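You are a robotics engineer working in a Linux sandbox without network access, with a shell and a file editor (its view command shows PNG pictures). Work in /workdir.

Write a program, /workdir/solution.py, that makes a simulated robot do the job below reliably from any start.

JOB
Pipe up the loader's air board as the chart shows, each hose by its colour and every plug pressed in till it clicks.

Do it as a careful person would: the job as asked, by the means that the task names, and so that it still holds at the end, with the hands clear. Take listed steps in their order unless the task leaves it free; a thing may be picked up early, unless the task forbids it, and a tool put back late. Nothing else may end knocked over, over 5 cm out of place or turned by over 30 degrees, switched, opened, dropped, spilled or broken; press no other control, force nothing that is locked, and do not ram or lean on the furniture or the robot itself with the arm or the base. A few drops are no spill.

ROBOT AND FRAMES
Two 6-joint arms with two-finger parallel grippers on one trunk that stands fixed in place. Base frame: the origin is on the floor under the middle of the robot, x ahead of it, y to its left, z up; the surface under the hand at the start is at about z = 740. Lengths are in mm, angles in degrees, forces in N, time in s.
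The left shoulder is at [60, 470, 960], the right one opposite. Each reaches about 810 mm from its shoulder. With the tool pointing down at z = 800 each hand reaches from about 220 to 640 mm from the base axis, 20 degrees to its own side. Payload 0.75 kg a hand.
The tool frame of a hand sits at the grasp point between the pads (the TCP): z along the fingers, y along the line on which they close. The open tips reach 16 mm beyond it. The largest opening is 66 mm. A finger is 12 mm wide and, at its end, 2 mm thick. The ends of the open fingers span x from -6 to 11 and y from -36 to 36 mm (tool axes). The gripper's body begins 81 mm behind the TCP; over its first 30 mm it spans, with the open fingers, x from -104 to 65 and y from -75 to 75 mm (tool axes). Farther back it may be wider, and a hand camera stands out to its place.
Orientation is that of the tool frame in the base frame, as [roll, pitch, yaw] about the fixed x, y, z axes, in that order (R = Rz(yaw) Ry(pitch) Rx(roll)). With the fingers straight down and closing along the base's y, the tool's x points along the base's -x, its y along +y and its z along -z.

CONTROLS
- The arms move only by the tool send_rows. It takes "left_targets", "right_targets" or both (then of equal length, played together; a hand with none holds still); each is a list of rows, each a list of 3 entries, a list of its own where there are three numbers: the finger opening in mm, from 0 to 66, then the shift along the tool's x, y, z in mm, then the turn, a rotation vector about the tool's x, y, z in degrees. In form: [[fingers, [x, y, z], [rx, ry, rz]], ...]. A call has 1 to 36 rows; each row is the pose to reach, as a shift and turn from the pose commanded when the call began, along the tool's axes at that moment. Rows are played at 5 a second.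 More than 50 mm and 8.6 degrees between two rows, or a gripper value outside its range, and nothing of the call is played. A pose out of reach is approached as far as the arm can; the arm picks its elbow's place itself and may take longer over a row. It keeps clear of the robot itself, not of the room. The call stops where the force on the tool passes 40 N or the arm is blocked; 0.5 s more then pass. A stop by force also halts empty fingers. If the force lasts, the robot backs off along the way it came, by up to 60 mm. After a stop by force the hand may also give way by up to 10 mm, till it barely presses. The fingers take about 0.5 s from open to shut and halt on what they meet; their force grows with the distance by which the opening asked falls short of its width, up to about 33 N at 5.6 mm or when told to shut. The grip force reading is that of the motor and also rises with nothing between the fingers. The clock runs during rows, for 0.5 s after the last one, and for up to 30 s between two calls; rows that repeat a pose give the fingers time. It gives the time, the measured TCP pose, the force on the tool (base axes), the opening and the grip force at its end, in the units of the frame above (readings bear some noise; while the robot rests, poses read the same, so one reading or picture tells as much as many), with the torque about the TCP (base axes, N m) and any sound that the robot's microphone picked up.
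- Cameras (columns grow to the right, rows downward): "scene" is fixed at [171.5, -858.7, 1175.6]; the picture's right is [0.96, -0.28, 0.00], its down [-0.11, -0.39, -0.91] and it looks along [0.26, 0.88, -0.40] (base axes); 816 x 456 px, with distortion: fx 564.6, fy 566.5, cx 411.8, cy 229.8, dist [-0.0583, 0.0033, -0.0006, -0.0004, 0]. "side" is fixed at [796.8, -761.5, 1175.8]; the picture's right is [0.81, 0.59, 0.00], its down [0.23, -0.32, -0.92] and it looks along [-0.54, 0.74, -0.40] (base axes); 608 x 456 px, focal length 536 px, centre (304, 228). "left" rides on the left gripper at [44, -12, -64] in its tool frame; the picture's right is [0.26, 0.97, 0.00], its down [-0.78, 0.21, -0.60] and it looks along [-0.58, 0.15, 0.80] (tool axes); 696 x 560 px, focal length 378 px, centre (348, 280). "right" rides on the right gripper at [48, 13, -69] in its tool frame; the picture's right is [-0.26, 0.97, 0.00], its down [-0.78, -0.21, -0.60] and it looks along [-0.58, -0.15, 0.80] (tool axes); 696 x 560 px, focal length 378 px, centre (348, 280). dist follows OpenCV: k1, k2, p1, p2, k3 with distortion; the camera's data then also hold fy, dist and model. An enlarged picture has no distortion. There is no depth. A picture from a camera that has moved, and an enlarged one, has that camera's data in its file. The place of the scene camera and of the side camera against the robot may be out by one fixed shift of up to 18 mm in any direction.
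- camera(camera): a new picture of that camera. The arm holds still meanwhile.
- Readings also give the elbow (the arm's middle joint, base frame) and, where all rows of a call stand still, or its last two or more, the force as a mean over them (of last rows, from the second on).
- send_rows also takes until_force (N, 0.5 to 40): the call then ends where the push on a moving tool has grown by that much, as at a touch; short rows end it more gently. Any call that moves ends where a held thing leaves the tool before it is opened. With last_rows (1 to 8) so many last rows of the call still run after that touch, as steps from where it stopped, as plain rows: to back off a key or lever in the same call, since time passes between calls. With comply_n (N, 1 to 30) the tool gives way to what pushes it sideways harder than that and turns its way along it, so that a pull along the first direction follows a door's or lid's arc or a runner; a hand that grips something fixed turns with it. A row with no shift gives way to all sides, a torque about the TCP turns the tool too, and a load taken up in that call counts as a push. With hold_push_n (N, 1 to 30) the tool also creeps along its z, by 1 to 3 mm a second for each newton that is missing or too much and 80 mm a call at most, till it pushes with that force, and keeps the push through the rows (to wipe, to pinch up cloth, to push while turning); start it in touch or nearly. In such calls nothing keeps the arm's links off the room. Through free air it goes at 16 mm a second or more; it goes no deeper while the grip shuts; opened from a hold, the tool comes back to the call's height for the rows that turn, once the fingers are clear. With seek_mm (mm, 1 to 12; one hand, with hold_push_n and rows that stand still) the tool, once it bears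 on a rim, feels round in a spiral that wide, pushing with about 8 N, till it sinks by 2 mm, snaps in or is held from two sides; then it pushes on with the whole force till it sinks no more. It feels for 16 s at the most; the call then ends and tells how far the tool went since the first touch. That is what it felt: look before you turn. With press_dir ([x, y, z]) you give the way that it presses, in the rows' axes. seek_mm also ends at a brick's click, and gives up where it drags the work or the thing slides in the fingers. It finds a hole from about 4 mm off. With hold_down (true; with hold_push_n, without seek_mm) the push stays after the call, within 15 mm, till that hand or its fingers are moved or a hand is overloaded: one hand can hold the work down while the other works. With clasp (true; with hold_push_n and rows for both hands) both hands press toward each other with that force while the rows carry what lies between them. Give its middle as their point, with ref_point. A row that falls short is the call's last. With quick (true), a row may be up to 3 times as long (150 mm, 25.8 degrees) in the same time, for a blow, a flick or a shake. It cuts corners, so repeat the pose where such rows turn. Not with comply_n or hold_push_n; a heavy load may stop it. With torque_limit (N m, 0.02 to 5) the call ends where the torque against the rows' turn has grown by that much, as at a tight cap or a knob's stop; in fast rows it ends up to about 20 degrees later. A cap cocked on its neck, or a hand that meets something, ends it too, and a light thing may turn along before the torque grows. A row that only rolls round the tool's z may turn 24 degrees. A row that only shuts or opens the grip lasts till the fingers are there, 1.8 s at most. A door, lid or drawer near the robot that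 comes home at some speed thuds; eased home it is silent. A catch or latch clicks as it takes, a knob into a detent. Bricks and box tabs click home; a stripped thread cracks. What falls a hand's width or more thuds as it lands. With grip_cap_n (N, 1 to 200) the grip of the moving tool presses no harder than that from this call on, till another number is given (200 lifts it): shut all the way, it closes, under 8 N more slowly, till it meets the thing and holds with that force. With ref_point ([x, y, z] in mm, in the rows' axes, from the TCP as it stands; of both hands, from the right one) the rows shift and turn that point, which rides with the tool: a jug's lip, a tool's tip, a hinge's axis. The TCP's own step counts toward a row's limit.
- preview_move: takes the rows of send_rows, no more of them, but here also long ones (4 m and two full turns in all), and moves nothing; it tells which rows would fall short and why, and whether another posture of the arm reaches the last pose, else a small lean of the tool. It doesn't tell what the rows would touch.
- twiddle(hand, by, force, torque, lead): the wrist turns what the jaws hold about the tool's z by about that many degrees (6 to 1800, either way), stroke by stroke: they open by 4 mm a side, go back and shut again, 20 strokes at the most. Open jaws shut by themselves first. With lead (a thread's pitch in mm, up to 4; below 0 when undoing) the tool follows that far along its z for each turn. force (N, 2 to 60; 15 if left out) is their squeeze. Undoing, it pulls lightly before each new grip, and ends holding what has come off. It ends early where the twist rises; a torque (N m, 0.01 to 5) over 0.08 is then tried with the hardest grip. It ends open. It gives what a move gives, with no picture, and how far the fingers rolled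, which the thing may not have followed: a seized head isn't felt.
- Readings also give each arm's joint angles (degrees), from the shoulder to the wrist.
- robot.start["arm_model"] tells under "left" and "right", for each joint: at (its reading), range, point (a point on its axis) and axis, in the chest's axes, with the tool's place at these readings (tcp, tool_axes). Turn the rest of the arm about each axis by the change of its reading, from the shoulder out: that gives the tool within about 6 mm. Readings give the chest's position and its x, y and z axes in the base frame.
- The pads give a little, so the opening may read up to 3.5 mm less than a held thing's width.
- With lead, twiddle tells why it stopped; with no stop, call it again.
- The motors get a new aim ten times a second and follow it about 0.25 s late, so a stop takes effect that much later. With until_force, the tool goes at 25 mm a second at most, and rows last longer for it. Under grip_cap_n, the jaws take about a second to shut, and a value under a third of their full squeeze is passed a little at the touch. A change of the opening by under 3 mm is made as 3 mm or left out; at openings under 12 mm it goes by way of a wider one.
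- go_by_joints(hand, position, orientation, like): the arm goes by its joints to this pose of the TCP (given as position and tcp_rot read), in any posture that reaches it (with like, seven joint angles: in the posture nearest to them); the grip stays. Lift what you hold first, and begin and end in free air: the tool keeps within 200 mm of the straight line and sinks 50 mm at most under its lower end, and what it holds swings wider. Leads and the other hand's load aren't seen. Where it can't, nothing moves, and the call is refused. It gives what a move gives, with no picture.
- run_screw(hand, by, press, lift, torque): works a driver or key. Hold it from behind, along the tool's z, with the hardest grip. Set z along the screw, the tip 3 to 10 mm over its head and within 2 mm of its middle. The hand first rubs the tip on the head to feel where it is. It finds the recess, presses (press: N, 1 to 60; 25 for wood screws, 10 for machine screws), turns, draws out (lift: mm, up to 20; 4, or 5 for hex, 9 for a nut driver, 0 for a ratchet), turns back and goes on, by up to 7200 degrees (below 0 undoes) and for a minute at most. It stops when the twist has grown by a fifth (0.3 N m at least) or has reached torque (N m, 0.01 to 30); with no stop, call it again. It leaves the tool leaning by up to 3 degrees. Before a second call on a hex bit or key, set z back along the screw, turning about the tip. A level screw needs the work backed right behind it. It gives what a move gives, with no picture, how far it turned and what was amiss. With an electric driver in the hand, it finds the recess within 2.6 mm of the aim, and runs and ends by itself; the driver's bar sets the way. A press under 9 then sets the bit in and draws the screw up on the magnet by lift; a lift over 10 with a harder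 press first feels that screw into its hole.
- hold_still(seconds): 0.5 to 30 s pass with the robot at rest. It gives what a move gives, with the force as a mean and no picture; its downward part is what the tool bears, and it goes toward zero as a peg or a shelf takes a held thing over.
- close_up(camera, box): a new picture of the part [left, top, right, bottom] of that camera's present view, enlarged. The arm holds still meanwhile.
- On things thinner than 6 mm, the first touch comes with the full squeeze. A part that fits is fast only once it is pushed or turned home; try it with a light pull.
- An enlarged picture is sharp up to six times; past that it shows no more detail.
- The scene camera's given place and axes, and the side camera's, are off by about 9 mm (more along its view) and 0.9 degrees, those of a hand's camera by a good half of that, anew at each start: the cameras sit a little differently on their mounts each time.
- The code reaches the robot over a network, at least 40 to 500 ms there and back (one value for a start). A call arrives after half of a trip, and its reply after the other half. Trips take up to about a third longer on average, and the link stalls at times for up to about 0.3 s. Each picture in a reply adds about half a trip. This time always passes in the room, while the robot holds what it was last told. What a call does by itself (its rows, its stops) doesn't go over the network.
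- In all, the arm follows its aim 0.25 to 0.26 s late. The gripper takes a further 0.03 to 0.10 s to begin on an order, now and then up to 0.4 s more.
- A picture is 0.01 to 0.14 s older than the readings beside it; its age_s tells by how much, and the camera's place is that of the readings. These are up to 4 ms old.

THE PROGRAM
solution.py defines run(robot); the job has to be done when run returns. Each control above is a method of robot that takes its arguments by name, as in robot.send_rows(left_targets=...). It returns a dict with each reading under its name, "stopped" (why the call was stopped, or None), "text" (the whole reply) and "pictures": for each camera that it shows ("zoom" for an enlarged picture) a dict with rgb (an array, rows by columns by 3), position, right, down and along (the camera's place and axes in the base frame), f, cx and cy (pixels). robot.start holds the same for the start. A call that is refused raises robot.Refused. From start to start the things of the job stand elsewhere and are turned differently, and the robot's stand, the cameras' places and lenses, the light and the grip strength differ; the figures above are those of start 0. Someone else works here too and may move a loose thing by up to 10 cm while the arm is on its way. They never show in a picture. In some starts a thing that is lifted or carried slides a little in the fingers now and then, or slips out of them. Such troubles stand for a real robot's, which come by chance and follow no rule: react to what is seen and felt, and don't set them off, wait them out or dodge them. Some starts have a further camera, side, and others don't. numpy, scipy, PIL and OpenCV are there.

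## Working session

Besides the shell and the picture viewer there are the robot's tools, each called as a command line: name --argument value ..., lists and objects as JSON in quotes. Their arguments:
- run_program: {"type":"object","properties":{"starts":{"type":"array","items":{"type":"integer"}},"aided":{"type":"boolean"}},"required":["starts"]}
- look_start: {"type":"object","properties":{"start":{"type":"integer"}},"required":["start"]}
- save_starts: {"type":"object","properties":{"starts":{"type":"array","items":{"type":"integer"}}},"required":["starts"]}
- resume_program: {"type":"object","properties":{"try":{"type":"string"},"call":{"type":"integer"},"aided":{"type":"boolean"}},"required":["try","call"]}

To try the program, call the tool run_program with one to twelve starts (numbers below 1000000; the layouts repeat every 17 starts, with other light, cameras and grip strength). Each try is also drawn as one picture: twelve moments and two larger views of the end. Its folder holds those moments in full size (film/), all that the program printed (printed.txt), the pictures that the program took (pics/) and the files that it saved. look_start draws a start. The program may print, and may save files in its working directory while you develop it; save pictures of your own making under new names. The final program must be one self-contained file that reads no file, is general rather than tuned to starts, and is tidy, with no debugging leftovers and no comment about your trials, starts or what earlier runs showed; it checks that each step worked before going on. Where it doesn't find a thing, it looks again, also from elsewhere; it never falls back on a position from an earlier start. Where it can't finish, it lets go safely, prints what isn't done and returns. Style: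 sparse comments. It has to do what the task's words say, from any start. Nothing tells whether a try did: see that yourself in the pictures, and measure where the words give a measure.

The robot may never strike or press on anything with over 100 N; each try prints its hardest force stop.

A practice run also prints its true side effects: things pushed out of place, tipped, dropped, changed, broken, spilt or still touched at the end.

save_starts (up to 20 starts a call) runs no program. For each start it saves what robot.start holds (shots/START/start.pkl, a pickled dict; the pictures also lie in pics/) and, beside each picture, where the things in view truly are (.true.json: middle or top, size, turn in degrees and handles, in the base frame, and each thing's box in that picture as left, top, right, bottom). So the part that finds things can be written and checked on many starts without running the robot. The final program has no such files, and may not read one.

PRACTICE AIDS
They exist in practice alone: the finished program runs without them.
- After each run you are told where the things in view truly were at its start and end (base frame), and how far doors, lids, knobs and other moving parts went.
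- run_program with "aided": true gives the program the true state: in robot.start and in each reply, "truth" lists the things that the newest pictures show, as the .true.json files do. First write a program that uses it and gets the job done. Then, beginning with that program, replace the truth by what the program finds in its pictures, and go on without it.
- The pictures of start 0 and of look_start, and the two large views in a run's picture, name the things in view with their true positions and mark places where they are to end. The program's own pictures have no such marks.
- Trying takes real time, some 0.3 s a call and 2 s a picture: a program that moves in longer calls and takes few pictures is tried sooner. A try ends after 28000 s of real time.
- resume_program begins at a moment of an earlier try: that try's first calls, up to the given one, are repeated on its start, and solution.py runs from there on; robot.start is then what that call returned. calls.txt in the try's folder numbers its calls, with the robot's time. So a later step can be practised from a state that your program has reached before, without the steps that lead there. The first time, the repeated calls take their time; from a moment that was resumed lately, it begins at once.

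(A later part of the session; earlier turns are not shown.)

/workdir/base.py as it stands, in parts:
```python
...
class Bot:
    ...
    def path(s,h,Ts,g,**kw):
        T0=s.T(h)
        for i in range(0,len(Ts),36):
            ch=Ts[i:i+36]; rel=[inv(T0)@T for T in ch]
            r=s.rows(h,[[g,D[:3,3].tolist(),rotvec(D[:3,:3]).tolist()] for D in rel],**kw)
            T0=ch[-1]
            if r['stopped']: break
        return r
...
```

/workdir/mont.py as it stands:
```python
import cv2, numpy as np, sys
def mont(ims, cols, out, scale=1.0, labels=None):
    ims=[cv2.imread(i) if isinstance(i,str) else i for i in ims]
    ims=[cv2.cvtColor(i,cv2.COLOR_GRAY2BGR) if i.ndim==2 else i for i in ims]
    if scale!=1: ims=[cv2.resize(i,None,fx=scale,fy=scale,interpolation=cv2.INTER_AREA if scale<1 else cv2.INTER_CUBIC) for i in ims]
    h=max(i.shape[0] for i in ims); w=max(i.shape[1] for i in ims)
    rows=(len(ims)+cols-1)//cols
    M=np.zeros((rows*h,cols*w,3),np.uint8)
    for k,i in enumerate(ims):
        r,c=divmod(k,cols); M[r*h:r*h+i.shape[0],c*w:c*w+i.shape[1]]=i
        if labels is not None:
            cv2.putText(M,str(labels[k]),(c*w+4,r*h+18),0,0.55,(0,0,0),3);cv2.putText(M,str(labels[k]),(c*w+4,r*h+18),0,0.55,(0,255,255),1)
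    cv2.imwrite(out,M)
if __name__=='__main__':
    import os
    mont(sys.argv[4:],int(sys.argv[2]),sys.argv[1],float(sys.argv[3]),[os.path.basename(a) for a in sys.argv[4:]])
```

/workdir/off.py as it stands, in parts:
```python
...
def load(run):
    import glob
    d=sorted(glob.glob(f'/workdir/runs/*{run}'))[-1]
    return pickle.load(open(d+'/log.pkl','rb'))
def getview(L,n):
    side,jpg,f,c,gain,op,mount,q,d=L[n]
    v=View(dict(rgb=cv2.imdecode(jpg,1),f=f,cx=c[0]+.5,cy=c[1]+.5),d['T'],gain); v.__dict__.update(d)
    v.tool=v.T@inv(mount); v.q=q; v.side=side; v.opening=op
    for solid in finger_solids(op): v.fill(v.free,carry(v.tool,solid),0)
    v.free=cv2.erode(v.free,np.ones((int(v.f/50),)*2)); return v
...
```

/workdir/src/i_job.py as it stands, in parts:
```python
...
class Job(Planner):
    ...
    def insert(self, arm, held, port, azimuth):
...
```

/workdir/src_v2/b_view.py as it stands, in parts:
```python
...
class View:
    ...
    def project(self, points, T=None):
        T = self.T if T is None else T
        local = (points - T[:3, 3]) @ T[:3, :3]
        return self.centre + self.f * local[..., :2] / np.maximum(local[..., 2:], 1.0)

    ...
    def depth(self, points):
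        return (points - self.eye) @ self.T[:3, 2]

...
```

```bash
cd /workdir && cat src/f_room.py src/g_eyes.py
```

```text
from e_arm import *  #DEV

HAND_BOXES = np.array([[(-27, -75, -112), (28, 75, -81)], [(28, -26, -88), (62, 26, -56)],
                       [(-104, -25, -125), (-27, 25, -84)], [(-115, -25, -135), (-27, 25, -110)],
                       [(-42, -42, -240), (42, 42, -112)]], float)
CHART_X = 130
PARKED = np.array([0, -12, 100, 0, 90, 0.0])
PLATFORM = np.array([[(-500, -900, 0), (185, 900, 838)]], float)  # in the robot's frame


def aim(azimuth, tilt, flipped=False):
    """Tool axes, tilted from straight down toward the azimuth; flipped puts the camera on top."""
    return rot(EZ * azimuth) @ rot(EY * (180 - tilt)) @ rot(EZ * 180 * flipped)


def grasp_pose(plug, slant, back, closing):
    """The tool pose that holds a plug back mm behind its middle, the stem slanting to the camera's side."""
    y = unit(closing - plug.axis * (closing @ plug.axis))
    R = np.array([np.cross(y, plug.axis), y, plug.axis]).T @ rot(EY * -slant)
    T = pose(R, plug.centre - plug.axis * back - R @ GRIP_POINT)
    lowest = carry(T, [(x, y, 16) for x in (-2.5, 7.5) for y in (-OPEN / 2 - 2, OPEN / 2 + 2)])[:, 2].min()
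    return shifted(T, EZ * max(0, TABLE + 0.5 - lowest))


def upright_pose(held, azimuth, tip):
    """The tool pose that stands a held plug on its tip at a point."""
    R = aim(azimuth, 0) @ turn_onto(held.axis, EZ)
    return pose(R, tip - R @ held.tip)


def backed_off(T, by):
    return shifted(T, -T[:3, 2] * by)


def box_corners(boxes):
    return np.array([(x, y, z) for xs, ys, zs in boxes.transpose(0, 2, 1) for x in xs for y in ys for z in zs])


@lru_cache(None)
def hand_shape(opening):
    """The hand as boxes, and its outermost corners."""
    solids = finger_solids(opening)
    parts = solids[1::2]
    for wedge in solids[::2]:
        cuts = np.linspace(wedge[:4], wedge[4:], 15)[[0, 1, 2, 4, 7, 10, 14]]
        parts += [np.r_[a, b] for a, b in zip(cuts, cuts[1:])]
    return (np.r_[HAND_BOXES, [(p.min(0), p.max(0)) for p in parts]],
            np.concatenate(solids + [box_corners(HAND_BOXES)]))


def hand_distance(T, opening, points):
    local = carry(inv(T), np.reshape(points, (-1, 3)))
    local = local[(np.abs(local - [-25, 0, -110]) < [125, 110, 165]).all(1)]
    return box_distance(local, hand_shape(opening)[0]).min(initial=35)


def board_points():
    points = [(x, y, high[2]) for low, high in SOLIDS
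              for x in np.linspace(low[0], high[0], 4) for y in np.linspace(low[1], high[1], int(high[1] - low[1]) // 8 + 2)]
    return np.r_[points, [EY * y + rot(EZ * a) @ EX * 10 for y in PORT_Y for a in range(0, 360, 60)]]


BOARD_POINTS = board_points()


def seated_plug(colour, port):
    return Plug(colour, port_top(port) + EZ * HALF, -EZ)


def stands_in(plug, port):
    return norm((plug.centre - port_top(port) - EZ * 19) / [12, 8, 12]) < 1 and plug.axis[2] < -0.85


def hose_curve(a, b):
    """The rough course of a hose between two plugs."""
    t = np.linspace(0, 1, 30)[:, None]
    ends = [plug.centre - plug.axis * 22 for plug in (a, b)]
    for bow in range(40, 220, 10):
        curve = ((1 - t) ** 2 * ((1 + 2 * t) * ends[0] - 3 * t * bow * a.axis)
                 + t ** 2 * ((3 - 2 * t) * ends[1] - 3 * (1 - t) * bow * b.axis))
        if norm(np.diff(curve, axis=0), axis=1).sum() > HOSE:
            break
    return curve


def nearest_posture(arm, T, q):
    return min(arm.postures(T, 3), key=lambda p: norm(p - q), default=None)


def joint_samples(a, b):
    return np.linspace(a, b, int(np.abs((b - a) / [2.5, 2.5, 2.5, 8, 5, 10]).max()) + 3)[1:]


class Room:
    """What stands in the hands' way, and moves that keep clear of it."""

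    def __init__(self, robot):
        self.arms = [Arm(robot, "left"), Arm(robot, "right")]
        self.working = self.arms[0]  # the other arm stays parked
        self.seated = {}  # port: colour
        self.loose = {}  # colour: where a free end of a hose that has been taken up should be

    def free_ports(self, colour):
        return [port for port in CHART[colour] if port not in self.seated]

    def open_colours(self):
        return [colour for colour in CHART if self.free_ports(colour)]

    def anchor(self, colour):
        """The end of a hose that is already home, if any."""
        return next((seated_plug(colour, port) for port in CHART[colour] if port in self.seated), None)

    def arches(self):
        """Points on the finished hoses."""
        curves = [hose_curve(*(seated_plug(colour, port) for port in ports))
                  for colour, ports in CHART.items() if not self.free_ports(colour)]
        return np.reshape(curves, (-1, 3))

    def hoses(self):
        """Points on all hoses that stand up from the board."""
        begun = [np.r_[hose_curve(plug, self.anchor(colour)), [plug.centre, plug.tip]]
                 for colour, plug in self.loose.items() if self.anchor(colour)]
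        return np.concatenate([self.arches()] + begun)

    def clearance(self, arm, T, opening, gripping=None):
        """The hand's distance from all that is rigid; the fingertips may come down to the table."""
        own = hand_shape(opening)[1]
        corners = carry(T, own)
        plugs = [port_top(port) + EZ * z for port in self.seated if port != gripping for z in (7, 17, 27, 37)]
        return min(hand_distance(T, opening, BOARD_POINTS), hand_distance(T, opening, plugs) - RADIUS,
                   (corners[:, 2] - TABLE + 8 * (own[:, 2] > 0)).min(), CHART_X - corners[:, 0].max(),
                   box_distance(carry(inv(arm.base), corners), PLATFORM).min())

    def overhead(self, arm, q):
        """The posture nearest to q with the tool hanging straight down, high in front of the board."""
        T = arm.model(q)
        for y in np.clip(T[1, 3], -400, 400) - arm.sign * np.arange(0, 900, 25):
            for turn in (0, 90):
                for high in arm.postures(pose(aim(turn, 0), [-170, y, 200])):
                    if high[4] > 0 and high[2] > 50:
                        R = arm.model(high)[:3, :3].T @ T[:3, :3]
                        roll = high[5] + arm.sign * rotvec(turn_onto(R[:, 2], EZ) @ R)[2]
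                        high[5] = np.clip(q[3] + q[5] + (roll - q[3] - q[5] + 180) % 360 - 180, -168, 168)
                        return high
        raise Failed("there is no room above the table")

    def ways_out(self, arm, q):
        """Postures by which the hand may leave a tight place, ever farther from it."""
        T = arm.model(q)
        poses = backed_off(T, 70), shifted(T, [-70, 0, 40]), shifted(T, EZ * 120)
        found = [nearest_posture(arm, X, q) for X in poses]
        return [p for p in found if p is not None and np.abs(p - q).max() < 90] + [self.overhead(arm, q)]

    def travel(self, arm, goal):
        """Take the empty hand to a posture by a short route that keeps well clear."""
        if goal is not PARKED:
            self.park(next(other for other in self.arms if other is not arm))
            self.working = arm
        opening, hoses = round(arm.grip), self.hoses()
        least = min(2, self.clearance(arm, arm.model(arm.q), opening) - 2)

        def price(a, b):
            poses = [arm.model(q) for q in joint_samples(a, b)]
            rigid = np.array([self.clearance(arm, T, opening) for T in poses])
            soft = np.array([hand_distance(T, opening, hoses) for T in poses])
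            if rigid.min() < least:
                return np.inf
            return 5 + (1 + 0.2 * np.maximum(0, 25 - rigid) ** 2 + 0.1 * np.maximum(0, 30 - soft) ** 2).sum()

        route = [goal]
        if price(arm.q, goal) > 10 + len(joint_samples(arm.q, goal)):
            routes = [(0, [arm.q])]
            for stop in self.ways_out(arm, arm.q) + self.ways_out(arm, goal)[::-1] + [goal]:
                routes.append(min(((cost + price(way[-1], stop), way + [stop]) for cost, way in routes),
                                  key=lambda choice: choice[0]))
            cost, (_, *route) = routes[-1]
            dbg("   route", len(route), "%.0f" % cost)  #DEV
            if cost == np.inf:
                raise Failed("there is no clear way for the hand")
        arm.swing(*route)

    def park(self, arm):
        if np.abs(arm.q - PARKED).max() > 5:
            self.travel(arm, PARKED)

    def face(self, arm, point, distance, azimuth, tilt, flipped=False):
        """Point the hand's camera at a place, about as asked.  False if it cannot be done."""
        sight = arm.mount[:3, 3] + arm.mount[:3, :3] @ unit(np.array([0, -0.28, 1])) * distance
        choices = []
        for turn in range(-60, 61, 10):
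            for lean in (0, -10, 10, 20):
                R = aim(azimuth + turn, tilt + lean, flipped)
                T = pose(R, point - R @ sight)
                choices += [(abs(turn) + 2 * abs(lean) + strain(q) + 0.04 * norm(q - arm.q), q) for q in arm.postures(T, 4)]
        for _, q in sorted(choices, key=lambda choice: choice[0]):
            if self.clearance(arm, arm.model(q), WIDE) > 20 and hand_distance(arm.model(q), WIDE, self.hoses()) > 10:
                self.travel(arm, q)
                arm.fingers(WIDE)
                return True
        return False


def strain(q):
    """How awkward a posture is: the wrist or the elbow nearly straight, the forearm rolled far."""
    return 0.12 * max(0, 24 - abs(q[4])) ** 2 + 0.06 * max(0, 70 - q[2]) ** 2 + 0.3 * max(0, abs(q[3]) - 100)
from f_room import *  #DEV


TABLE_EDGE = 215  # in the robot's frame


class Eyes(Room):
    """Finds the board and the plugs."""

    def lock_on(self, arm, least, off_by):
        """Find the board in a new picture, however far off the arm's model still is."""
        view = arm.view_of(arm.picture())
        fits = [track_board(view, T, 6) for T in board_guesses(view, least, off_by) + [view.T] * bool(arm.fixes)]
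        T, info, met = max(fits, key=lambda fit: fit[2], default=(view.T, None, 0))
        dbg("   lock", view.n, [int(f[2] * 100) for f in fits], gap(view.T, T))  #DEV
        if met < 0.45:
            return False
        if not arm.fixes:
            turn = rot(EZ * rotvec(T[:3, :3] @ view.T[:3, :3].T)[2])
            arm.base = pose(turn, (T[:3, 3] - turn @ view.eye) * [1, 1, 0]) @ arm.base
        arm.learn(view, T, info)
        return True

    def calibrate(self, arm):
        side = -arm.sign
        pictures = []
        for x, y in ((-130, 380), (-150, 260), (-110, 150)):
            self.face(arm, np.array([x, side * y, TABLE]), 340, 0, 35, True)
            pictures.append(arm.picture())
        arm.gain = BENCH_COLOUR / np.median([p["rgb"][120:280, 150:550] for p in pictures], (0, 1, 2))
        arm.find_mount(pictures)
        for x, y in ((0, 80), (0, 0), (-60, 160), (60, 100), (0, 260)):
            if self.face(arm, np.array([x, side * y, 0]), 300, 0, 40, True) and self.lock_on(arm, 5, 250):
                break
        else:
            raise Failed("the air board is not found")
        for y, distance, azimuth, tilt, flipped in ((190, 230, 20, 50, True), (40, 210, -30, 60, True),
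                                                    (170, 260, 0, 5, False), (30, 200, -25, 30, False),
                                                    (200, 200, 25, 35, False), (170, 180, -35, 45, False)):
            if self.face(arm, EY * side * y, distance, side * azimuth, tilt, flipped):
                self.lock_on(arm, 3, 40)
        dbg("calibrated", arm.side, len(arm.fixes), arm.gain * 100, arm.errors)  #DEV

    def survey(self, arm, spots):
        """Plugs that lie on the table, each with a measure of how badly it is buried."""
        buried, uncovered = {}, set()
        for x, y in spots:
            if not self.face(arm, np.array([x, -arm.sign * y, TABLE]), 320, 0, 28, True):
                continue
            view = arm.look(self.seated)
            for colour in self.open_colours():
                found = [p for p in find_plugs(view, colour) if p.centre[0] < -50 and p.centre[2] < TABLE + 45
                         and carry(inv(arm.base), p.centre)[0] > TABLE_EDGE]
                buried.update({plug: 500 * crowding(view, plug) for plug in found})
                if len(found) == 2:
                    labels = cv2.connectedComponents(colour_mask(view, colour))[1].astype(np.float32)
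                    necks = view.project(np.array([p.centre - p.axis * 28 for p in found]))
                    a, b = sample(cv2.dilate(labels, np.ones((5, 5))), necks, cv2.INTER_NEAREST)
                    if a == b > 0:
                        uncovered.add(colour)
        return {plug: buried[plug] + 150 * (plug.colour not in uncovered) for plug in distinct(buried)}

    def search(self, colour, near):
        """Look for free ends around a place, from ever more sides; yields those of each view."""
        earlier = []
        for arm in sorted(self.arms, key=lambda arm: arm is not self.working):
            views = [(near, 170, 0, 35, False), (near, 190, 35 * arm.sign, 25, False), (near, 280, 0, 35, True)]
            views += [(np.array([x, near[1] + y, -30]), 300, 0, tilt, True)
                      for x, tilt in ((-70, 45), (30, 25)) for y in (-120, 120)]
            for where in views:
                if self.face(arm, *where):
                    found = [plug for plug in find_plugs(arm.look(self.seated), colour)
                             if norm(plug.centre - near) < HOSE and plug.centre[0] < 110 and not self.is_home(plug)]
                    dbg("   found", found)  #DEV
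                    # What seems to hang in the air may be background, unless two views agree on it.
                    yield [plug for plug in found
                           if plug.centre[2] < -12 or any(stands_in(plug, port) for port in CHART[colour])
                           or any(norm(plug.centre - other.centre) < 20 for other in earlier)]
                    earlier += found

    def is_home(self, plug):
        return any(norm((plug.centre - port_top(port) - EZ * HALF) / [30, 16, 20]) < 1 for port in self.seated)

    def unconfirmed(self):
        """The ports taken for done in which no view shows a plug that is home."""
        def shows_home(view, port):
            home = seated_plug(self.seated[port], port)
            plug = fit_plug(view, home, np.array([0.4, 0.4, 6]), 1, 6)
            return plug.score > 0.4 and norm(plug.centre - home.centre) < 2.5 and has_colour(view, plug)

        doubtful = set(self.seated)
        for azimuth, tilt, flipped in ((0, 40, False), (25, 65, True), (-25, 45, False)):
            for port in ("DOOR", "OUT", "1", "P", "3", "SHUT", "2", "4", "OPEN", "BLAST"):
                arm = self.arms[PORTS[port] <= 0]
                if port in doubtful and self.face(arm, port_top(port) + EZ * 25, 220, azimuth, tilt, flipped):
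                    view = arm.look(self.seated)
                    doubtful -= {other for other in doubtful if shows_home(view, other)}
                    dbg("INSPECT", view.n, port, doubtful)  #DEV
        return doubtful

    def sight(self, arm, plug, doubt):
        """Find a plug anew that is believed to be within doubt mm of a place."""
        view = arm.look(self.seated)
        seen = fit_plug(view, plug, doubt, 2.5 * doubt, doubt + 1)
        if seen.score < 0.7:
            wider = [fit_plug(view, plug, 3 * doubt, 25, reach) for reach in (6, 12)]
            wider += [p for p in find_plugs(view, plug.colour) if norm(p.centre - plug.centre) < 8 * doubt]
            seen = max([seen] + wider, key=lambda p: p.score + 0.05 * (p is seen))
        view.plugs = [(seen.colour, seen.centre, seen.axis, seen.score)]  #DEV
        dbg("   sight", view.n, seen, seen.carried(inv(arm.tool)))  #DEV
        needed = 0.68 if not has_colour(view, seen) else 0.32 if norm(seen.centre - plug.centre) < doubt else 0.42
        if seen.score < needed:
            raise Failed(f"the {plug.colour} plug is not where it was")
        return seen, view

    def in_hand(self, arm, held):
        """Where the held plug now sits in the tool's frame."""
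        if not 12.3 < arm.opening < 15:
            raise Failed(f"the {held.colour} plug is not held")
        return self.sight(arm, held.carried(arm.tool), 2.5)[0].carried(inv(arm.tool))
```

```bash
cd /workdir && cat src/h_plan.py
```

```text
from g_eyes import *  #DEV

STANDOFF = 50
SLEEVE, NECK = 2, 27  # places to grip, behind a sleeve's middle
SLANTS = {55: 0, 48: 10, 63: 14, 40: 45, 72: 60}  # and what each costs
ANY_SLANTS = {55: 0, 72: 0, 40: 10, 90: 10, 25: 30, 110: 30, 130: 50}
Grip = namedtuple("Grip", "cost arm plug slant back pose start")
Plan = namedtuple("Plan", "cost grip port azimuth")  # without a port the plug is only moved to a better place


def as_held(slant, colour=None):
    axis = rot(EY * slant) @ EZ
    return Plug(colour, GRIP_POINT + SLEEVE * axis, axis)


class Planner(Eyes):
    """Chooses a plug, an arm, a grip and a way to the port."""

    def __init__(self, robot):
        super().__init__(robot)
        self.missed = []  # grip poses that came to nothing

    def grips(self, arm, plug, slants, back):
        """Yields the grips for which there is room, each with the posture from which the hand goes in."""
        hoses, anchor = self.arches(), self.anchor(plug.colour)
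        if anchor:
            hoses = np.r_[hoses, hose_curve(plug, anchor)[4:]]
        for slant in slants:
            for spin in range(0, 360, 6):
                T = grasp_pose(plug, slant, back, rot(plug.axis * spin) @ across(plug.axis)[0])
                raised = norm(carry(T, GRIP_POINT) + back * plug.axis - plug.centre)
                before = backed_off(T, STANDOFF)
                if T[2, 2] > -0.1 or raised > 2.5:
                    continue
                for q in arm.postures(T, 6):
                    start = nearest_posture(arm, before, q)
                    room = min(self.clearance(arm, X, OPEN) for X in (T, backed_off(T, STANDOFF / 2), before))
                    if room > 3 and start is not None and np.abs(start - q).max() < 100:
                        brush = max(0, 10 - min(hand_distance(X, OPEN, hoses) for X in (T, before)))
                        tried = sum(1 + (norm(gap(T, X)[3:]) < 10) for X in self.missed if norm(gap(T, X)[:3]) < 30)
                        cost = slants[slant] + 15 * raised + 5 * max(0, 8 - room) + 3 * brush + 60 * tried + strain(q)
                        yield Grip(cost, arm, plug, slant, back, T, start)

    def stances(self, arm, held, port):
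        """Cost and azimuth of each way to stand a held plug in a port."""
        found, arches = [], self.arches()
        for azimuth in range(-70, 71, 5):
            T = upright_pose(held, azimuth, port_top(port) - EZ * STEM)
            postures = arm.postures(T, 8)
            if postures and arm.postures(shifted(T, EZ * 35), 5):
                room = min(self.clearance(arm, X, OPEN) for X in (T, backed_off(T, 25)))
                if room > 2:
                    brush = max(0, 5 - hand_distance(T, OPEN, arches))
                    cost = min(map(strain, postures)) + 5 * max(0, 9 - room) + brush + 0.25 * abs(azimuth)
                    found.append((cost, azimuth))
        return found

    def short_route(self, arm, q, held, port, azimuth):
        """Postures that take a hose's second end along the front of the other hoses; None if there are none."""
        start, anchor, arches = arm.model(q), self.anchor(held.colour), self.arches()
        plug = held.carried(start)
        lifted = shifted(start, EZ * max(15, 20 - min(plug.tip[2], plug.centre[2] - 15)))
        goal = upright_pose(held, azimuth, port_top(port) + [-40, 0, 22])
        first = nearest_posture(arm, lifted, q)
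        if first is None or np.abs(first - q).max() > 120:
            return None
        for last in sorted(arm.postures(goal, 8), key=lambda p: norm(p - first) + 3 * strain(p)):
            for front in (-50, -85, -120):
                places = np.linspace(carry(lifted, GRIP_POINT), carry(goal, GRIP_POINT), 5)
                places[1:-1, 0] = np.minimum(places[1:-1, 0], front)
                route = [arm.reach(*stop) for stop in zip(places, np.linspace(first, last, 5))]
                poses = [arm.model(p) for a, b in zip(route, route[1:]) for p in joint_samples(a, b)]
                points = np.concatenate([carry(T, [held.tip, held.centre]) for T in poses])
                if (points[:, 2].min() > 8 and norm(points - anchor.centre, axis=1).max() < 0.85 * HOSE
                        and norm(points[:, None] - arches, axis=2).min(initial=99) > 20
                        and all(held.carried(T).axis[2] < 0.5 and self.clearance(arm, T, 14) > 5 for T in poses)):
                    return route
        return None

    def plan(self, plugs):
        """The best plan for any of these plugs, which come with a cost of their own; None if there is none."""
        stances = lru_cache(None)(lambda arm, slant, port: self.stances(arm, as_held(slant), port))
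        plans = []
        for plug, own in plugs.items():
            ports = self.free_ports(plug.colour)
            mate = next((p for p in plugs if p.colour == plug.colour and p is not plug), None)
            grips = [grip for arm in self.arms for grip in self.grips(arm, plug, SLANTS, SLEEVE)]
            for port in ports:
                if grips and stands_in(plug, port):
                    return Plan(0, min(grips, key=lambda grip: grip.cost), port, 0)
                for grip in grips:
                    for cost, azimuth in stances(grip.arm, grip.slant, port):
                        R = aim(azimuth, grip.slant)
                        if len(ports) == 1:
                            cost += 0.3 * norm(rotvec(R.T @ grip.pose[:3, :3]))
                        elif mate:
                            # The other end hangs beside the hand; it should come down in front of the board.
                            side = R[:, 1] * np.sign((mate.centre - plug.centre) @ grip.pose[:3, 1])
                            onward = sum(PORTS[p] - PORTS[port] for p in ports)
                            cost += 150 * max(0, side[0] + 0.6) + 40 * (side[1] * onward < 0)
                        else:
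                            cost += 150 + abs(azimuth)
                        plans.append(Plan(own + grip.cost + cost, grip, port, azimuth))
        tested = set()
        for plan in sorted(plans, key=lambda plan: plan.cost):
            grip = plan.grip
            if not self.anchor(grip.plug.colour):
                return plan
            if (id(grip), plan.azimuth // 30) not in tested and len(tested) < 60:
                tested.add((id(grip), plan.azimuth // 30))
                q = nearest_posture(grip.arm, grip.pose, grip.start)
                if self.short_route(grip.arm, q, as_held(grip.slant, grip.plug.colour), plan.port, plan.azimuth):
                    return plan
        return None

    def plan_shift(self, plugs):
        """A plan to get hold of one of these plugs anyhow; None if there is none."""
        grips = [grip for plug in distinct(plugs) for arm in self.arms for back in (SLEEVE, NECK)
                 for grip in self.grips(arm, plug, ANY_SLANTS, back)]
        plans = [Plan(grip.cost + grip.back - 100 * grip.plug.score, grip, None, 0) for grip in grips]
        return min(plans, key=lambda plan: plan.cost, default=None)
```

```bash
cd /workdir && cat src/i_job.py
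```

```text
from h_plan import *  #DEV

PUSHES = (3, 6, 9, 14, 19, 23, 26, 29), (5, 12, 20, 26, 30, 34), (5, 12, 20, 28, 34, 38, 42)
PULLS = (-3, -6, -10, -15, -20, -25)
SURVEYS = [(-170, 400), (-170, 220), (-170, 40)], [(-230, -60), (-120, 120), (-230, 300), (-120, 500)]
ROUNDS = 32


class Job(Planner):
    def approach(self, plan, plugs):
        """Go to where the grip begins and look; plan anew if the plug is not as the plan took it to be."""
        for _ in range(3):
            grip, arm = plan.grip, plan.grip.arm
            dbg("PLAN", arm.side, grip.plug, "cost %d slant %d port %s az %d" % (plan.cost, grip.slant, plan.port, plan.azimuth), grip.back, grip.pose[:3, 2] * 100, grip.start)  #DEV
            if grip.plug.colour in self.loose:
                self.loose[grip.plug.colour] = grip.plug
            self.missed.append(grip.pose)
            arm.fingers(OPEN)
            self.travel(arm, grip.start)
            plug, view = self.sight(arm, grip.plug, 5)
            T = grasp_pose(plug, grip.slant, grip.back, grip.pose[:3, 1])
            if norm(gap(T, grip.pose)) < 25 and self.clearance(arm, T, OPEN) > 2 and arm.postures(T):
                if plug.lying and crowding(view, plug) > 0.02:
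                    arm.fingers(NARROW)
                return plan._replace(grip=grip._replace(plug=plug, pose=T))
            self.missed.pop()
            plugs = {plug if other is grip.plug else other: cost for other, cost in plugs.items()}
            plan = self.plan(plugs) or self.plan_shift([plug])
            if plan is None:
                break
        raise Failed(f"there is no room to grip the {plug.colour} plug")

    def pick(self, grip):
        """Close in by sight and shut the fingers; returns the plug in the tool's frame."""
        arm, plug, T = grip.arm, grip.plug, grip.pose
        for short, step, within in ((20, 7, 2), (0.5, 3, 1.5)):
            if self.clearance(arm, T, arm.grip) < 0:
                raise Failed(f"there is no room to grip the {plug.colour} plug")
            arm.line(backed_off(T, short), step, within)
            plug, _ = self.sight(arm, plug, 3)
            T = grasp_pose(plug, grip.slant, grip.back, T[:3, 1])
        miss = carry(T, GRIP_POINT) - carry(arm.tool, GRIP_POINT)
        miss -= plug.axis * np.clip(miss @ plug.axis, -2, 2)
        if 1.8 < norm(miss) < 12:
            arm.line(shifted(arm.tool, miss), 2, 1.5)
        arm.fingers(0)
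        return plug.carried(inv(arm.tool))

    def shift(self, arm, held):
        """Set a plug down on open ground in front of its ports."""
        plug = held.carried(arm.tool)
        lowest = min(plug.tip[2], plug.centre[2] - RADIUS)
        lift = max(20, 10 - lowest)
        home = self.anchor(plug.colour)
        place = np.r_[-85, home.centre[1]] if home else np.r_[-140, np.mean([PORTS[p] for p in CHART[plug.colour]])]
        way = np.r_[np.clip(place - plug.centre[:2], [-200, -60], [100, 60]), 0]
        arm.line(shifted(arm.tool, EZ * lift), 6, 10)
        arm.line(shifted(arm.tool, way * EX), 8, 10)
        with suppress(Failed):
            arm.line(shifted(arm.tool, way * EY * (0.3 if home else 1)), 8, 10)
        self.sink(arm, lowest + lift - TABLE - 3)
        self.loose[plug.colour] = held.carried(arm.tool)

    def bring_first(self, arm, held, port, azimuth):
        """Stand the held plug upright in front of its port, the hose's other end on the table beside it."""
        front = port_top(port) - EX * (85 - abs(azimuth) / 2)
        postures = arm.postures(upright_pose(held, azimuth, front + [-15, 0, 110]))
        if not postures:
            raise Failed(f"there is no way to port {port}")
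        q = min(postures, key=strain)
        arm.line(shifted(arm.tool, EZ * 90), 12, 10)
        arm.swing(self.overhead(arm, arm.q), self.overhead(arm, q), q)
        arm.line(upright_pose(held, azimuth, front + EZ * 22), 12, 10)
        arm.line(upright_pose(held, azimuth, port_top(port) + [-35, 0, 20]), 8, 10)
        return azimuth

    def bring_second(self, arm, held, port, planned):
        """Stand the held plug upright in front of its port without stretching the hose."""
        others = sorted(self.stances(arm, held, port), key=lambda stance: stance[0] + abs(stance[1] - planned))
        for azimuth in [planned] + [azimuth for _, azimuth in others]:
            route = self.short_route(arm, arm.q, held, port, azimuth)
            if route:
                arm.line(arm.model(route[0]), 12, 10)
                arm.swing(*route[1:])
                return azimuth
        raise Failed(f"there is no way to port {port}")

    def enter(self, arm, held, port):
        """Lower the stem into the bore by sight, never reversing the shoulder."""
        stuck = 0
        for _ in range(14):
            held = self.in_hand(arm, held)
            tip = carry(arm.tool, held.tip) - port_top(port)
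            dbg("   tip", tip, arm.force)  #DEV
            if tip[2] < 0.2 * min(stuck, 3) - 1.2 and norm(tip[:2]) < 2.5:
                return held
            stuck += tip[2] < 0.5
            if stuck > 5 or tip[2] < 0 and norm(tip[:2]) > 5:
                break
            drop = min(6, tip[2] - 2) if tip[2] > 3 else 0.5 if norm(tip[:2]) > 0.8 else 3.5
            arm.line(shifted(arm.tool, [-tip[0], -tip[1], -drop]), 1.5)
        return None

    def push(self, arm, held, port, forces):
        """Load the plug in steps, keeping it upright over the bore.  True if it clicks."""
        level = pose(turn_onto(held.carried(arm.tool).axis, -EZ) @ arm.tool[:3, :3], np.zeros(3))
        bias = np.zeros(2)
        for force in forces:
            off = carry(arm.tool, held.centre) - port_top(port)
            bias = np.clip(bias - 0.7 * (off[:2] - np.clip(off[:2], -0.5, 0.5)), -2.5, 2.5)
            place = port_top(port) + np.r_[bias, max(HALF, off[2] - 2 * np.sign(force))]
            reply = arm.press(shifted(level, place - carry(level, held.centre)), held.centre,
                              force - np.sign(force) * np.array([3, 1.5, 0, 0, 0]))
            off = carry(arm.tool, held.centre) - port_top(port)
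            dbg("   press", force, off, arm.force)  #DEV
            clicked = any(sound in str(reply.get("heard")) for sound in ("snap", "click"))
            if clicked or reply["stopped"] or norm(off[:2]) > 3 or off[2] > HALF + STEM + 1:
                break
        if not reply["stopped"]:
            arm.press(arm.tool, held.centre, np.linspace(force, 0, 6)[1:])
        return clicked

    def push_home(self, arm, held, port):
        """Press till the plug clicks or is seen to be home.  False if it will not go in."""
        for forces in PUSHES:
            if self.push(arm, held, port, forces) and carry(arm.tool, held.centre)[2] < HALF + 2.5:
                return True
            held = self.in_hand(arm, held)
            plug = held.carried(arm.tool)
            if norm(plug.centre - port_top(port) - EZ * HALF) < 1.5:
                return True
            dbg("!! no click", plug, arm.q)  #DEV
            if plug.tip[2] > -3:
                return False
        self.push(arm, held, port, PULLS)
        return False

    def insert(self, arm, held, port, azimuth):
        for _ in range(4):
            held = self.in_hand(arm, held)
            stances = self.stances(arm, held, port)
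            if not stances:
                raise Failed(f"the {held.colour} plug has slid in the fingers")
            azimuth = min(stances, key=lambda stance: stance[0] + 3 * abs(stance[1] - azimuth))[1]
            arm.line(upright_pose(held, azimuth, port_top(port) + EZ * 12), 6)
            entered = self.enter(arm, held, port)
            if entered and self.push_home(arm, entered, port):
                return
            dbg("!! retry insertion")  #DEV
            arm.line(shifted(arm.tool, EZ * 28), 4)
        raise Failed(f"the {held.colour} plug does not click into port {port}")

    def let_go(self, arm):
        if arm.grip != WIDE:
            arm.fingers(OPEN)
            arm.line(backed_off(arm.tool, STANDOFF), 8, 15)

    def sink(self, arm, most):
        """Lower the hand by so much, or as far as there is room."""
        depth = 0
        while depth < most and self.clearance(arm, shifted(arm.tool, -EZ * depth), OPEN) > 8:
            depth += 2
        arm.line(shifted(arm.tool, -EZ * depth), 8, 10)

    def lower(self, arm):
        """Bring whatever the hand holds down to the table in front of the board."""
        if arm.opening > 3 and arm.grip == 0 and arm.tool[2, 3] > TABLE + 55:
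            with suppress(Failed):
                arm.line(shifted(arm.tool, EZ * max(0, 55 - arm.tool[2, 3])), 5, 10)
                arm.line(shifted(arm.tool, EX * min(0, -95 - arm.tool[0, 3])), 10, 10)
                self.sink(arm, arm.tool[2, 3] - TABLE - 42)

    def carry_out(self, plan):
        """Take one plug to its port and press it home."""
        arm, port, colour = plan.grip.arm, plan.port, plan.grip.plug.colour
        held = self.pick(plan.grip)
        if port is None:
            return self.shift(arm, held)
        held = self.in_hand(arm, held)
        if not (stands_in(plan.grip.plug, port) and self.push_home(arm, held, port)):
            try:
                bring = self.bring_second if self.anchor(colour) else self.bring_first
                self.insert(arm, held, port, bring(arm, held, port, plan.azimuth))
            except Failed:
                if not stands_in(held.carried(arm.tool), port) or carry(arm.tool, held.tip)[2] > -7:
                    self.lower(arm)
                self.loose[colour] = Plug(colour, np.r_[arm.tool[:2, 3], -15], -EZ)
                raise
        dbg("SEATED", port)  #DEV
        self.seated[port] = colour
        self.missed.clear()
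        self.loose[colour] = Plug(colour, port_top(port) + [-65, 55 * np.sign(plan.azimuth), -25], -EZ)
        if not self.free_ports(colour):
            del self.loose[colour]

    def next_plan(self):
        """A plan and the plugs it was chosen from.  A hose that has been begun comes first."""
        for colour, end in self.loose.items():
            seen = {}
            for found in self.search(colour, end.centre):
                plugs = {plug: 100 * (1 - plug.score) for plug in found}
                plan = self.plan(plugs) or (self.plan_shift({**seen, **plugs}) if seen else None)
                seen.update(plugs)
                if plan:
                    return plan, plugs if plan.port else seen
        plugs, plan = {}, None
        for spots in SURVEYS:
            for arm in self.arms:
                if spots is SURVEYS[0] and all(PORTS[CHART[colour][0]] * arm.sign > 0 for colour in self.open_colours()):
                    continue
                plugs.update(self.survey(arm, spots))
                plugs = {plug: plugs[plug] for plug in distinct(plugs)}
                dbg("SURVEY", arm.side, [(p, int(c)) for p, c in plugs.items()])  #DEV
                plan = self.plan(plugs)
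                if plan and plan.cost < 140:
                    break
            if plan:
                return plan, plugs
        plan = self.plan_shift(plugs)
        if plan is None:
            raise Failed("no loose plug is found that can be gripped")
        return plan, plugs

    def inspect(self):
        """Look over the finished board; a plug that has come out is to be fitted again."""
        for port in self.unconfirmed():
            print(f"The plug in port {port} does not look home.")
            colour = self.seated.pop(port)
            self.loose[colour] = Plug(colour, port_top(port) - EX * 20, -EZ)

    def pipe_up(self):
        for arm in self.arms:
            if arm.fixes: continue  #DEV
            self.calibrate(arm)
        for _ in range(ROUNDS):
            if not self.open_colours():
                break
            try:
                checkpoint(self)  #DEV
                self.carry_out(self.approach(*self.next_plan()))
                self.let_go(self.working)
                if not self.open_colours():
                    self.inspect()
            except Failed as trouble:
                trouble = str(trouble).replace("a move ended early (stopped in ", "")[:60]  #DEV
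                print(f"Setback: {trouble}.")
                dbg("!! FAILED", trouble)  #DEV
                if "no loose plug" in str(trouble) or len(self.missed) > 5: break  #DEV
                with suppress(Failed):
                    self.let_go(self.working)

    def stand_clear(self):
        with suppress(Failed):
            self.lower(self.working)
            self.let_go(self.working)
        self.park(self.working)


def run(robot):
    robot = Counted(robot)  #DEV
    job = restore(Job, robot)  #DEV
    if job: return dev_run(job)  #DEV
    job = Job(robot)
    return dev_run(job)  #DEV
    for step in job.pipe_up, job.stand_clear:
        try:
            step()
        except (Failed, robot.Refused) as trouble:
            print(f"Stopped: {trouble}.")
    for colour in job.open_colours():
        print(f"Not done: the {colour} hose is not in {' and '.join(job.free_ports(colour))}.")
def dev_run(job):  #DEV
    try: job.pipe_up(); job.stand_clear(); print("open:", job.open_colours())  #DEV
    except Exception: import traceback; print("CRASH", traceback.format_exc()[-500:])  #DEV
    finally: save_log()  #DEV
```

```bash
cd /workdir && cat off.py vw.py fl.sh sm.sh sq.sh ed.py build.py; ls runs | tail -12; grep -n "found\|PLAN\|SEATED\|!!\|look" runs/025_start35/dbg.txt | tail -70 | cut -c1-200
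```

```text
import sys,os,pickle,types
os.chdir('/workdir/tmp')
exec(open('/workdir/solution.py').read())
sys.path.insert(0,'/workdir')
from mont import mont
def fake(start=9):
    r=types.SimpleNamespace(start=pickle.load(open(f'/workdir/shots/{start%17}/start.pkl','rb')),Refused=KeyError); return Job(r)
def load(run):
    import glob
    d=sorted(glob.glob(f'/workdir/runs/*{run}'))[-1]
    return pickle.load(open(d+'/log.pkl','rb'))
def getview(L,n):
    side,jpg,f,c,gain,op,mount,q,d=L[n]
    v=View(dict(rgb=cv2.imdecode(jpg,1),f=f,cx=c[0]+.5,cy=c[1]+.5),d['T'],gain); v.__dict__.update(d)
    v.tool=v.T@inv(mount); v.q=q; v.side=side; v.opening=op
    for solid in finger_solids(op): v.fill(v.free,carry(v.tool,solid),0)
    v.free=cv2.erode(v.free,np.ones((int(v.f/50),)*2)); return v
def draw(v,plugs=None,dots=True):
    im=np.clip(v.rgb[...,::-1],0,255).astype(np.uint8).copy()
    if plugs is None: plugs=[Plug(*p) for p in getattr(v,'plugs',[])]
    if dots:
        for p in getattr(v,'dots',[]): cv2.circle(im,tuple((p*8).astype(int)),8,(0,255,0),-1,16,3)
    for pl in plugs:
        for p in v.project(sleeve_outline(pl,v.eye)[0]): cv2.circle(im,tuple((p*8).astype(int)),9,(255,0,255),-1,16,3)
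        t=v.project(pl.tip).astype(int); cv2.circle(im,tuple(t),3,(255,255,0),-1)
    if v.T[2,1]>0.2: im=im[::-1,::-1].copy()
    for i,pl in enumerate(plugs): cv2.putText(im,'%s %.2f'%(pl.colour,pl.score),(500,25+22*i),0,.7,(255,255,0),2)
    return im
def show(run,ns,cols=3,scale=.7,**k):
    L=load(run); mont([draw(getview(L,n),**k) for n in ns],cols,'/workdir/tmp/a.png',scale,[str(n) for n in ns])
if __name__=='__main__':
    ns=[int(a) for a in sys.argv[2:]]; show(sys.argv[1],ns,min(len(ns),4 if len(ns)>6 else 3),.5 if len(ns)>6 else .65)
import sys; sys.path.insert(0,'/workdir')
from off import *
ims=[];lab=[]
for a in sys.argv[1:]:
    if '_' in a: L=load(a)
    else: ims.append(draw(getview(L,int(a)))); lab.append(a)
mont(ims,min(len(ims),4 if len(ims)>6 or len(ims)==4 else 3),'/workdir/tmp/a.png',.5 if len(ims)>3 else .65,lab)
for r in /workdir/runs/$1*; do echo "== $r"; grep '^PLAN\|^!!\|found\|sight\|^checkp' $r/dbg.txt | sed 's/  */ /g;s/\[ /[/g' | sed 's/> <.*//' | cut -c1-150 | uniq | grep -B${2:-3} '^!!'; done
for r in /workdir/runs/$1*; do echo "== $r"; grep '^PLAN\|^!!\|^SEATED\|found' $r/dbg.txt | sed 's/(the readings.*one.}//; s/{.stopped.: .stopped//; s/  */ /g' | cut -c1-150; done
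sed 's/  */ /g;s/\[ /[/g; s/(the readings.*//; s/{.stopped.*/STOP/' | cut -c1-${1:-130}
def sub(f, a, b, cnt=1):
    f='/workdir/src/'+f+'.py'; s=open(f).read(); assert s.count(a)>=1, (f,a); open(f,'w').write(s.replace(a,b,cnt))
def between(f, a, b, new):
    f='/workdir/src/'+f+'.py'; s=open(f).read(); i=s.index(a); j=s.index(b,i) if b else len(s); open(f,'w').write(s[:i]+new+s[j:])
import sys,glob,re
final='final' in sys.argv
parts=[]
files=sorted(glob.glob('/workdir/src/[a-w]_*.py'))+[a for a in sys.argv[1:] if a.endswith('.py')]
for f in files:
    L=[l for l in open(f) if not (re.match(r'from \w+ import \*',l) or (final and l.rstrip().endswith('#DEV')))]
    parts.append(''.join(L).strip('\n'))
s='\n\n\n'.join(parts)+'\n'
s=re.sub(r'\n{4,}','\n\n\n',s)
compile(s,'solution.py','exec')
open('/workdir/solution.py','w').write(s); print(len(s.splitlines()),'lines')
024_start25
024_start30
024_start31
024_start32
024_start33
024_start34
025_start35
025_start36
025_start37
025_start42
025_start47
025_start50
516:   look 112 right met 0.46 [-0.2 -0.5 -0.  -0.1  0.2 -0. ]
527:SEATED OPEN
533:   look 113 right met 0.62 [-0.2  0.1  0.1  0.1 -0.  -0. ]
534:   found [<green [-55.4 -97.2 -25.9] [-10 -32 -94] 0.72>]
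535:PLAN right <green [-55.4 -97.2 -25.9] [-10 -32 -94] 0.72> cost 33 slant 55 port 3 az 0 2 [ 75.2 -12.9 -64.7] [ 58.1  36.2 103.  -74.   46.3  98.4]
537:   look 114 right met 0.63 [-0.6  0.4  0.1  0.1  0.3  0.1]
541:   look 115 right met 0.51 [-0.6  0.4 -0.1  0.3  0.1  0. ]
546:   look 116 right met 0.48 [-0.4  0.4 -0.6  0.2  0.2 -0. ]
548:   look 117 right met 0.49 [-0.3  0.8 -0.1  0.2  0.2  0.1]
555:   look 118 right met 0.68 [ 0.2 -0.3  0.2 -0.1 -0.  -0. ]
558:   look 119 right met 0.62 [ 0.1 -0.1 -0.3 -0.   0.  -0. ]
562:   look 120 right met 0.60 [-0.2 -0.2 -0.3 -0.1  0.1  0.1]
566:   look 121 right met 0.54 [-0.5 -0.3 -0.2 -0.2  0.1 -0.1]
570:   look 122 right met 0.52 [-0.  -0.1 -0.1 -0.2  0.1  0.1]
574:   look 123 right met 0.50 [ 0.1 -0.6 -0.3 -0.2  0.  -0. ]
578:   look 124 right met 0.47 [-0.  -0.3  0.1 -0.2 -0.  -0. ]
582:   look 125 right met 0.44 [-0.2 -0.4 -0.2 -0.2  0.1 -0.1]
594:SEATED 3
601:   look 126 left met 0.84 [ 0.4 -0.1 -0.3 -0.  -0.  -0. ]
603:   look 127 left met 0.74 [-0.   0.2 -0.5 -0.1 -0.  -0. ]
605:   look 128 left met 0.76 [ 0.   0.1 -0.7 -0.   0.  -0. ]
607:PLAN left <black [-107.   372.8  -44.2] [ 99 -12   0] 0.80> cost 303 slant 55 port DOOR az 0 2 [ 56.6  -7.1 -82.1] [ 29.1  14.5 142.5  54.8 -15.5 149.1]
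609:   look 129 left met 0.00 [ 0.  0.  0.  0. -0.  0.]
614:   look 130 left met 0.00 [-0. -0.  0.  0. -0. -0.]
618:   look 131 left met 0.00 [ 0.  0.  0. -0. -0. -0.]
620:   look 132 left met 0.00 [ 0.  0.  0. -0.  0.  0.]
628:   look 133 left met 0.61 [ 0.2 -0.1 -0.1  0.  -0.  -0. ]
631:   look 134 left met 0.00 [-0.  -0.3  0.4  0.  -0.   0. ]
635:   look 135 left met 0.48 [ 0.2 -0.5  0.8  0.1  0.   0.1]
639:   look 136 left met 0.46 [-0.3  0.3  0.3 -0.   0.1 -0. ]
643:   look 137 left met 0.45 [-0.3 -0.   0.2 -0.   0.1 -0. ]
653:SEATED DOOR
658:   look 138 left met 0.69 [ 0.2 -0.1 -0.4  0.  -0.   0. ]
659:   found []
661:   look 139 left met 0.76 [ 0.1 -0.1 -0.1  0.1 -0.   0. ]
662:   found []
664:   look 140 left met 0.62 [ 0.1 -0.1  0.   0.   0.   0. ]
665:   found [<black [ 24.1 198.6   6.2] [-84  -2 -54] 0.66>]
667:   look 141 left met 0.74 [ 0.  -0.2 -0.1 -0.1 -0.  -0. ]
668:   found [<black [-102.7  169.5   98.5] [-100    1   -2] 0.56>]
670:   look 142 left met 0.69 [-0.1  0.1  0.6  0.   0.   0.1]
671:   found [<black [-80.5 165.4 120.5] [-24 -93  29] 0.67>]
673:   look 143 left met 0.55 [ 0.  -0.3 -0.2 -0.  -0.   0. ]
674:   found []
676:   look 144 left met 0.45 [-0.1 -0.1  0.4 -0.1  0.   0.1]
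677:   found [<black [ 28.3 144.4  66.8] [99 -9 -9] 0.69>]
682:   look 145 right met 0.70 [0.  0.3 0.  0.1 0.  0.1]
683:   found []
685:   look 146 right met 0.68 [ 0.4 -0.  -0.2  0.1 -0.1  0. ]
686:   found []
688:   look 147 right met 0.66 [-0.2  0.1 -0.1 -0.   0.1 -0. ]
689:   found []
691:   look 148 right met 0.68 [-0.4  0.2 -0.1 -0.   0.1  0. ]
692:   found [<black [-77.8 168.3  64.9] [-99  10 -13] 0.61>]
694:   look 149 right met 0.57 [-0.   0.1  0.2  0.  -0.  -0. ]
695:   found [<black [-43.5 241.5 -44.2] [-81 -59   0] 0.77>]
697:   look 150 right met 0.58 [-0.   0.4 -0.   0.1  0.  -0. ]
698:   found []
701:   look 151 left met 0.80 [ 0.4 -0.  -0.6 -0.  -0.  -0.1]
703:   look 152 left met 0.74 [-0.   0.1 -0.4 -0.  -0.  -0.1]
705:   look 153 left met 0.77 [-0.1  0.1 -0.6 -0.  -0.  -0.1]
708:   look 154 left met 0.00 [ 0.  0.  0. -0.  0.  0.]
710:   look 155 left met 0.69 [-0.1 -0.4 -0.2 -0.2 -0.1  0. ]
712:   look 156 left met 0.00 [-0.  0.  0. -0. -0.  0.]
714:   look 157 left met 0.71 [-0.   0.1 -0.5  0.   0.  -0. ]
718:   look 158 right met 0.00 [ 0.1  0.  -0.  -0.   0.   0. ]
720:   look 159 right met 0.70 [-0.  -0.7 -0.2 -0.   0.1  0. ]
722:   look 160 right met 0.00 [ 0.  0.  0. -0.  0.  0.]
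724:   look 161 right met 0.66 [-0.   0.  -0.4  0.   0.  -0. ]
726:!! FAILED no loose plug is found that can be gripped
```

```bash
cd /workdir && python3 vw.py 025_start35 138 139 140 142 145 146 147 149
```

```text
(no output)
```

View /workdir/tmp/a.png

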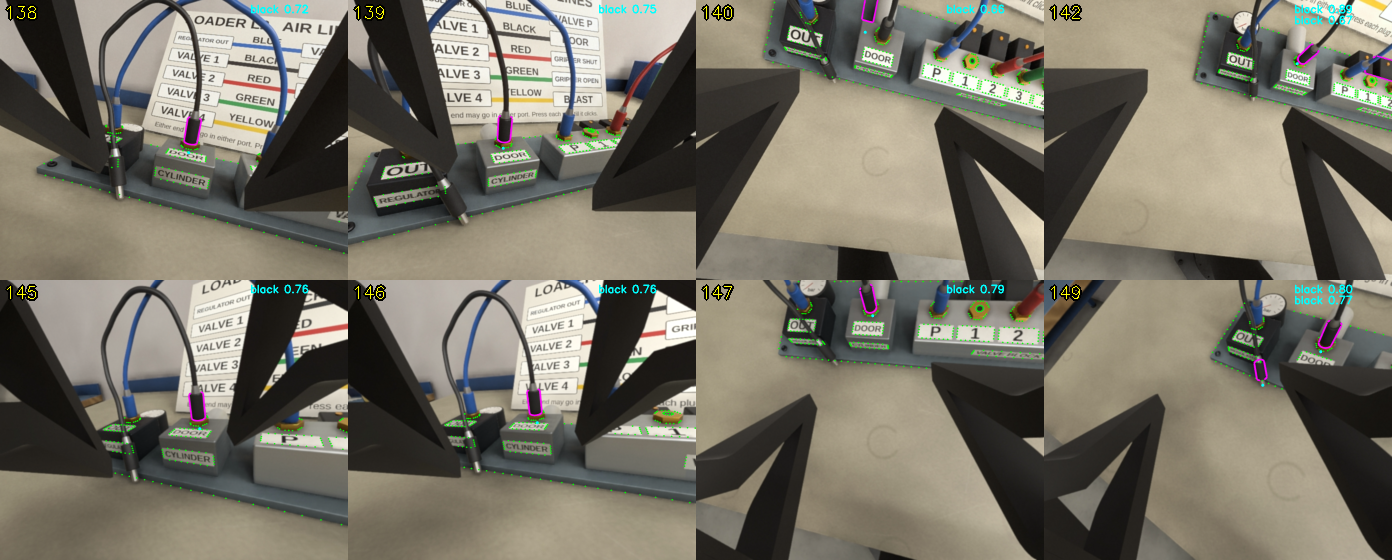

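```bash
cd /workdir && cat > tmp/z1.py <<'E'
import sys; sys.path.insert(0,'/workdir')
from off import *
L=load('025_start35'); ims=[]
for n in (138,139,140,142,145,146,147,149):
    v=getview(L,n); c=v.project(np.array([-53,236,-28.])); s=v.f/v.depth(np.array([-53,236,-28.]))*45
    im=np.clip(v.rgb[...,::-1]*1.5,0,255).astype(np.uint8)
    M=np.array([[170/s,0,170-c[0]*170/s],[0,170/s,170-c[1]*170/s]]); im=cv2.warpAffine(im,M,(340,340),flags=cv2.INTER_CUBIC)
    if v.T[2,1]>0.2: im=im[::-1,::-1].copy()
    ims.append(im)
mont(ims,4,'/workdir/tmp/a.png',1,list('abcdefgh'))
E
python3 tmp/z1.py
```

```text
(no output)
```

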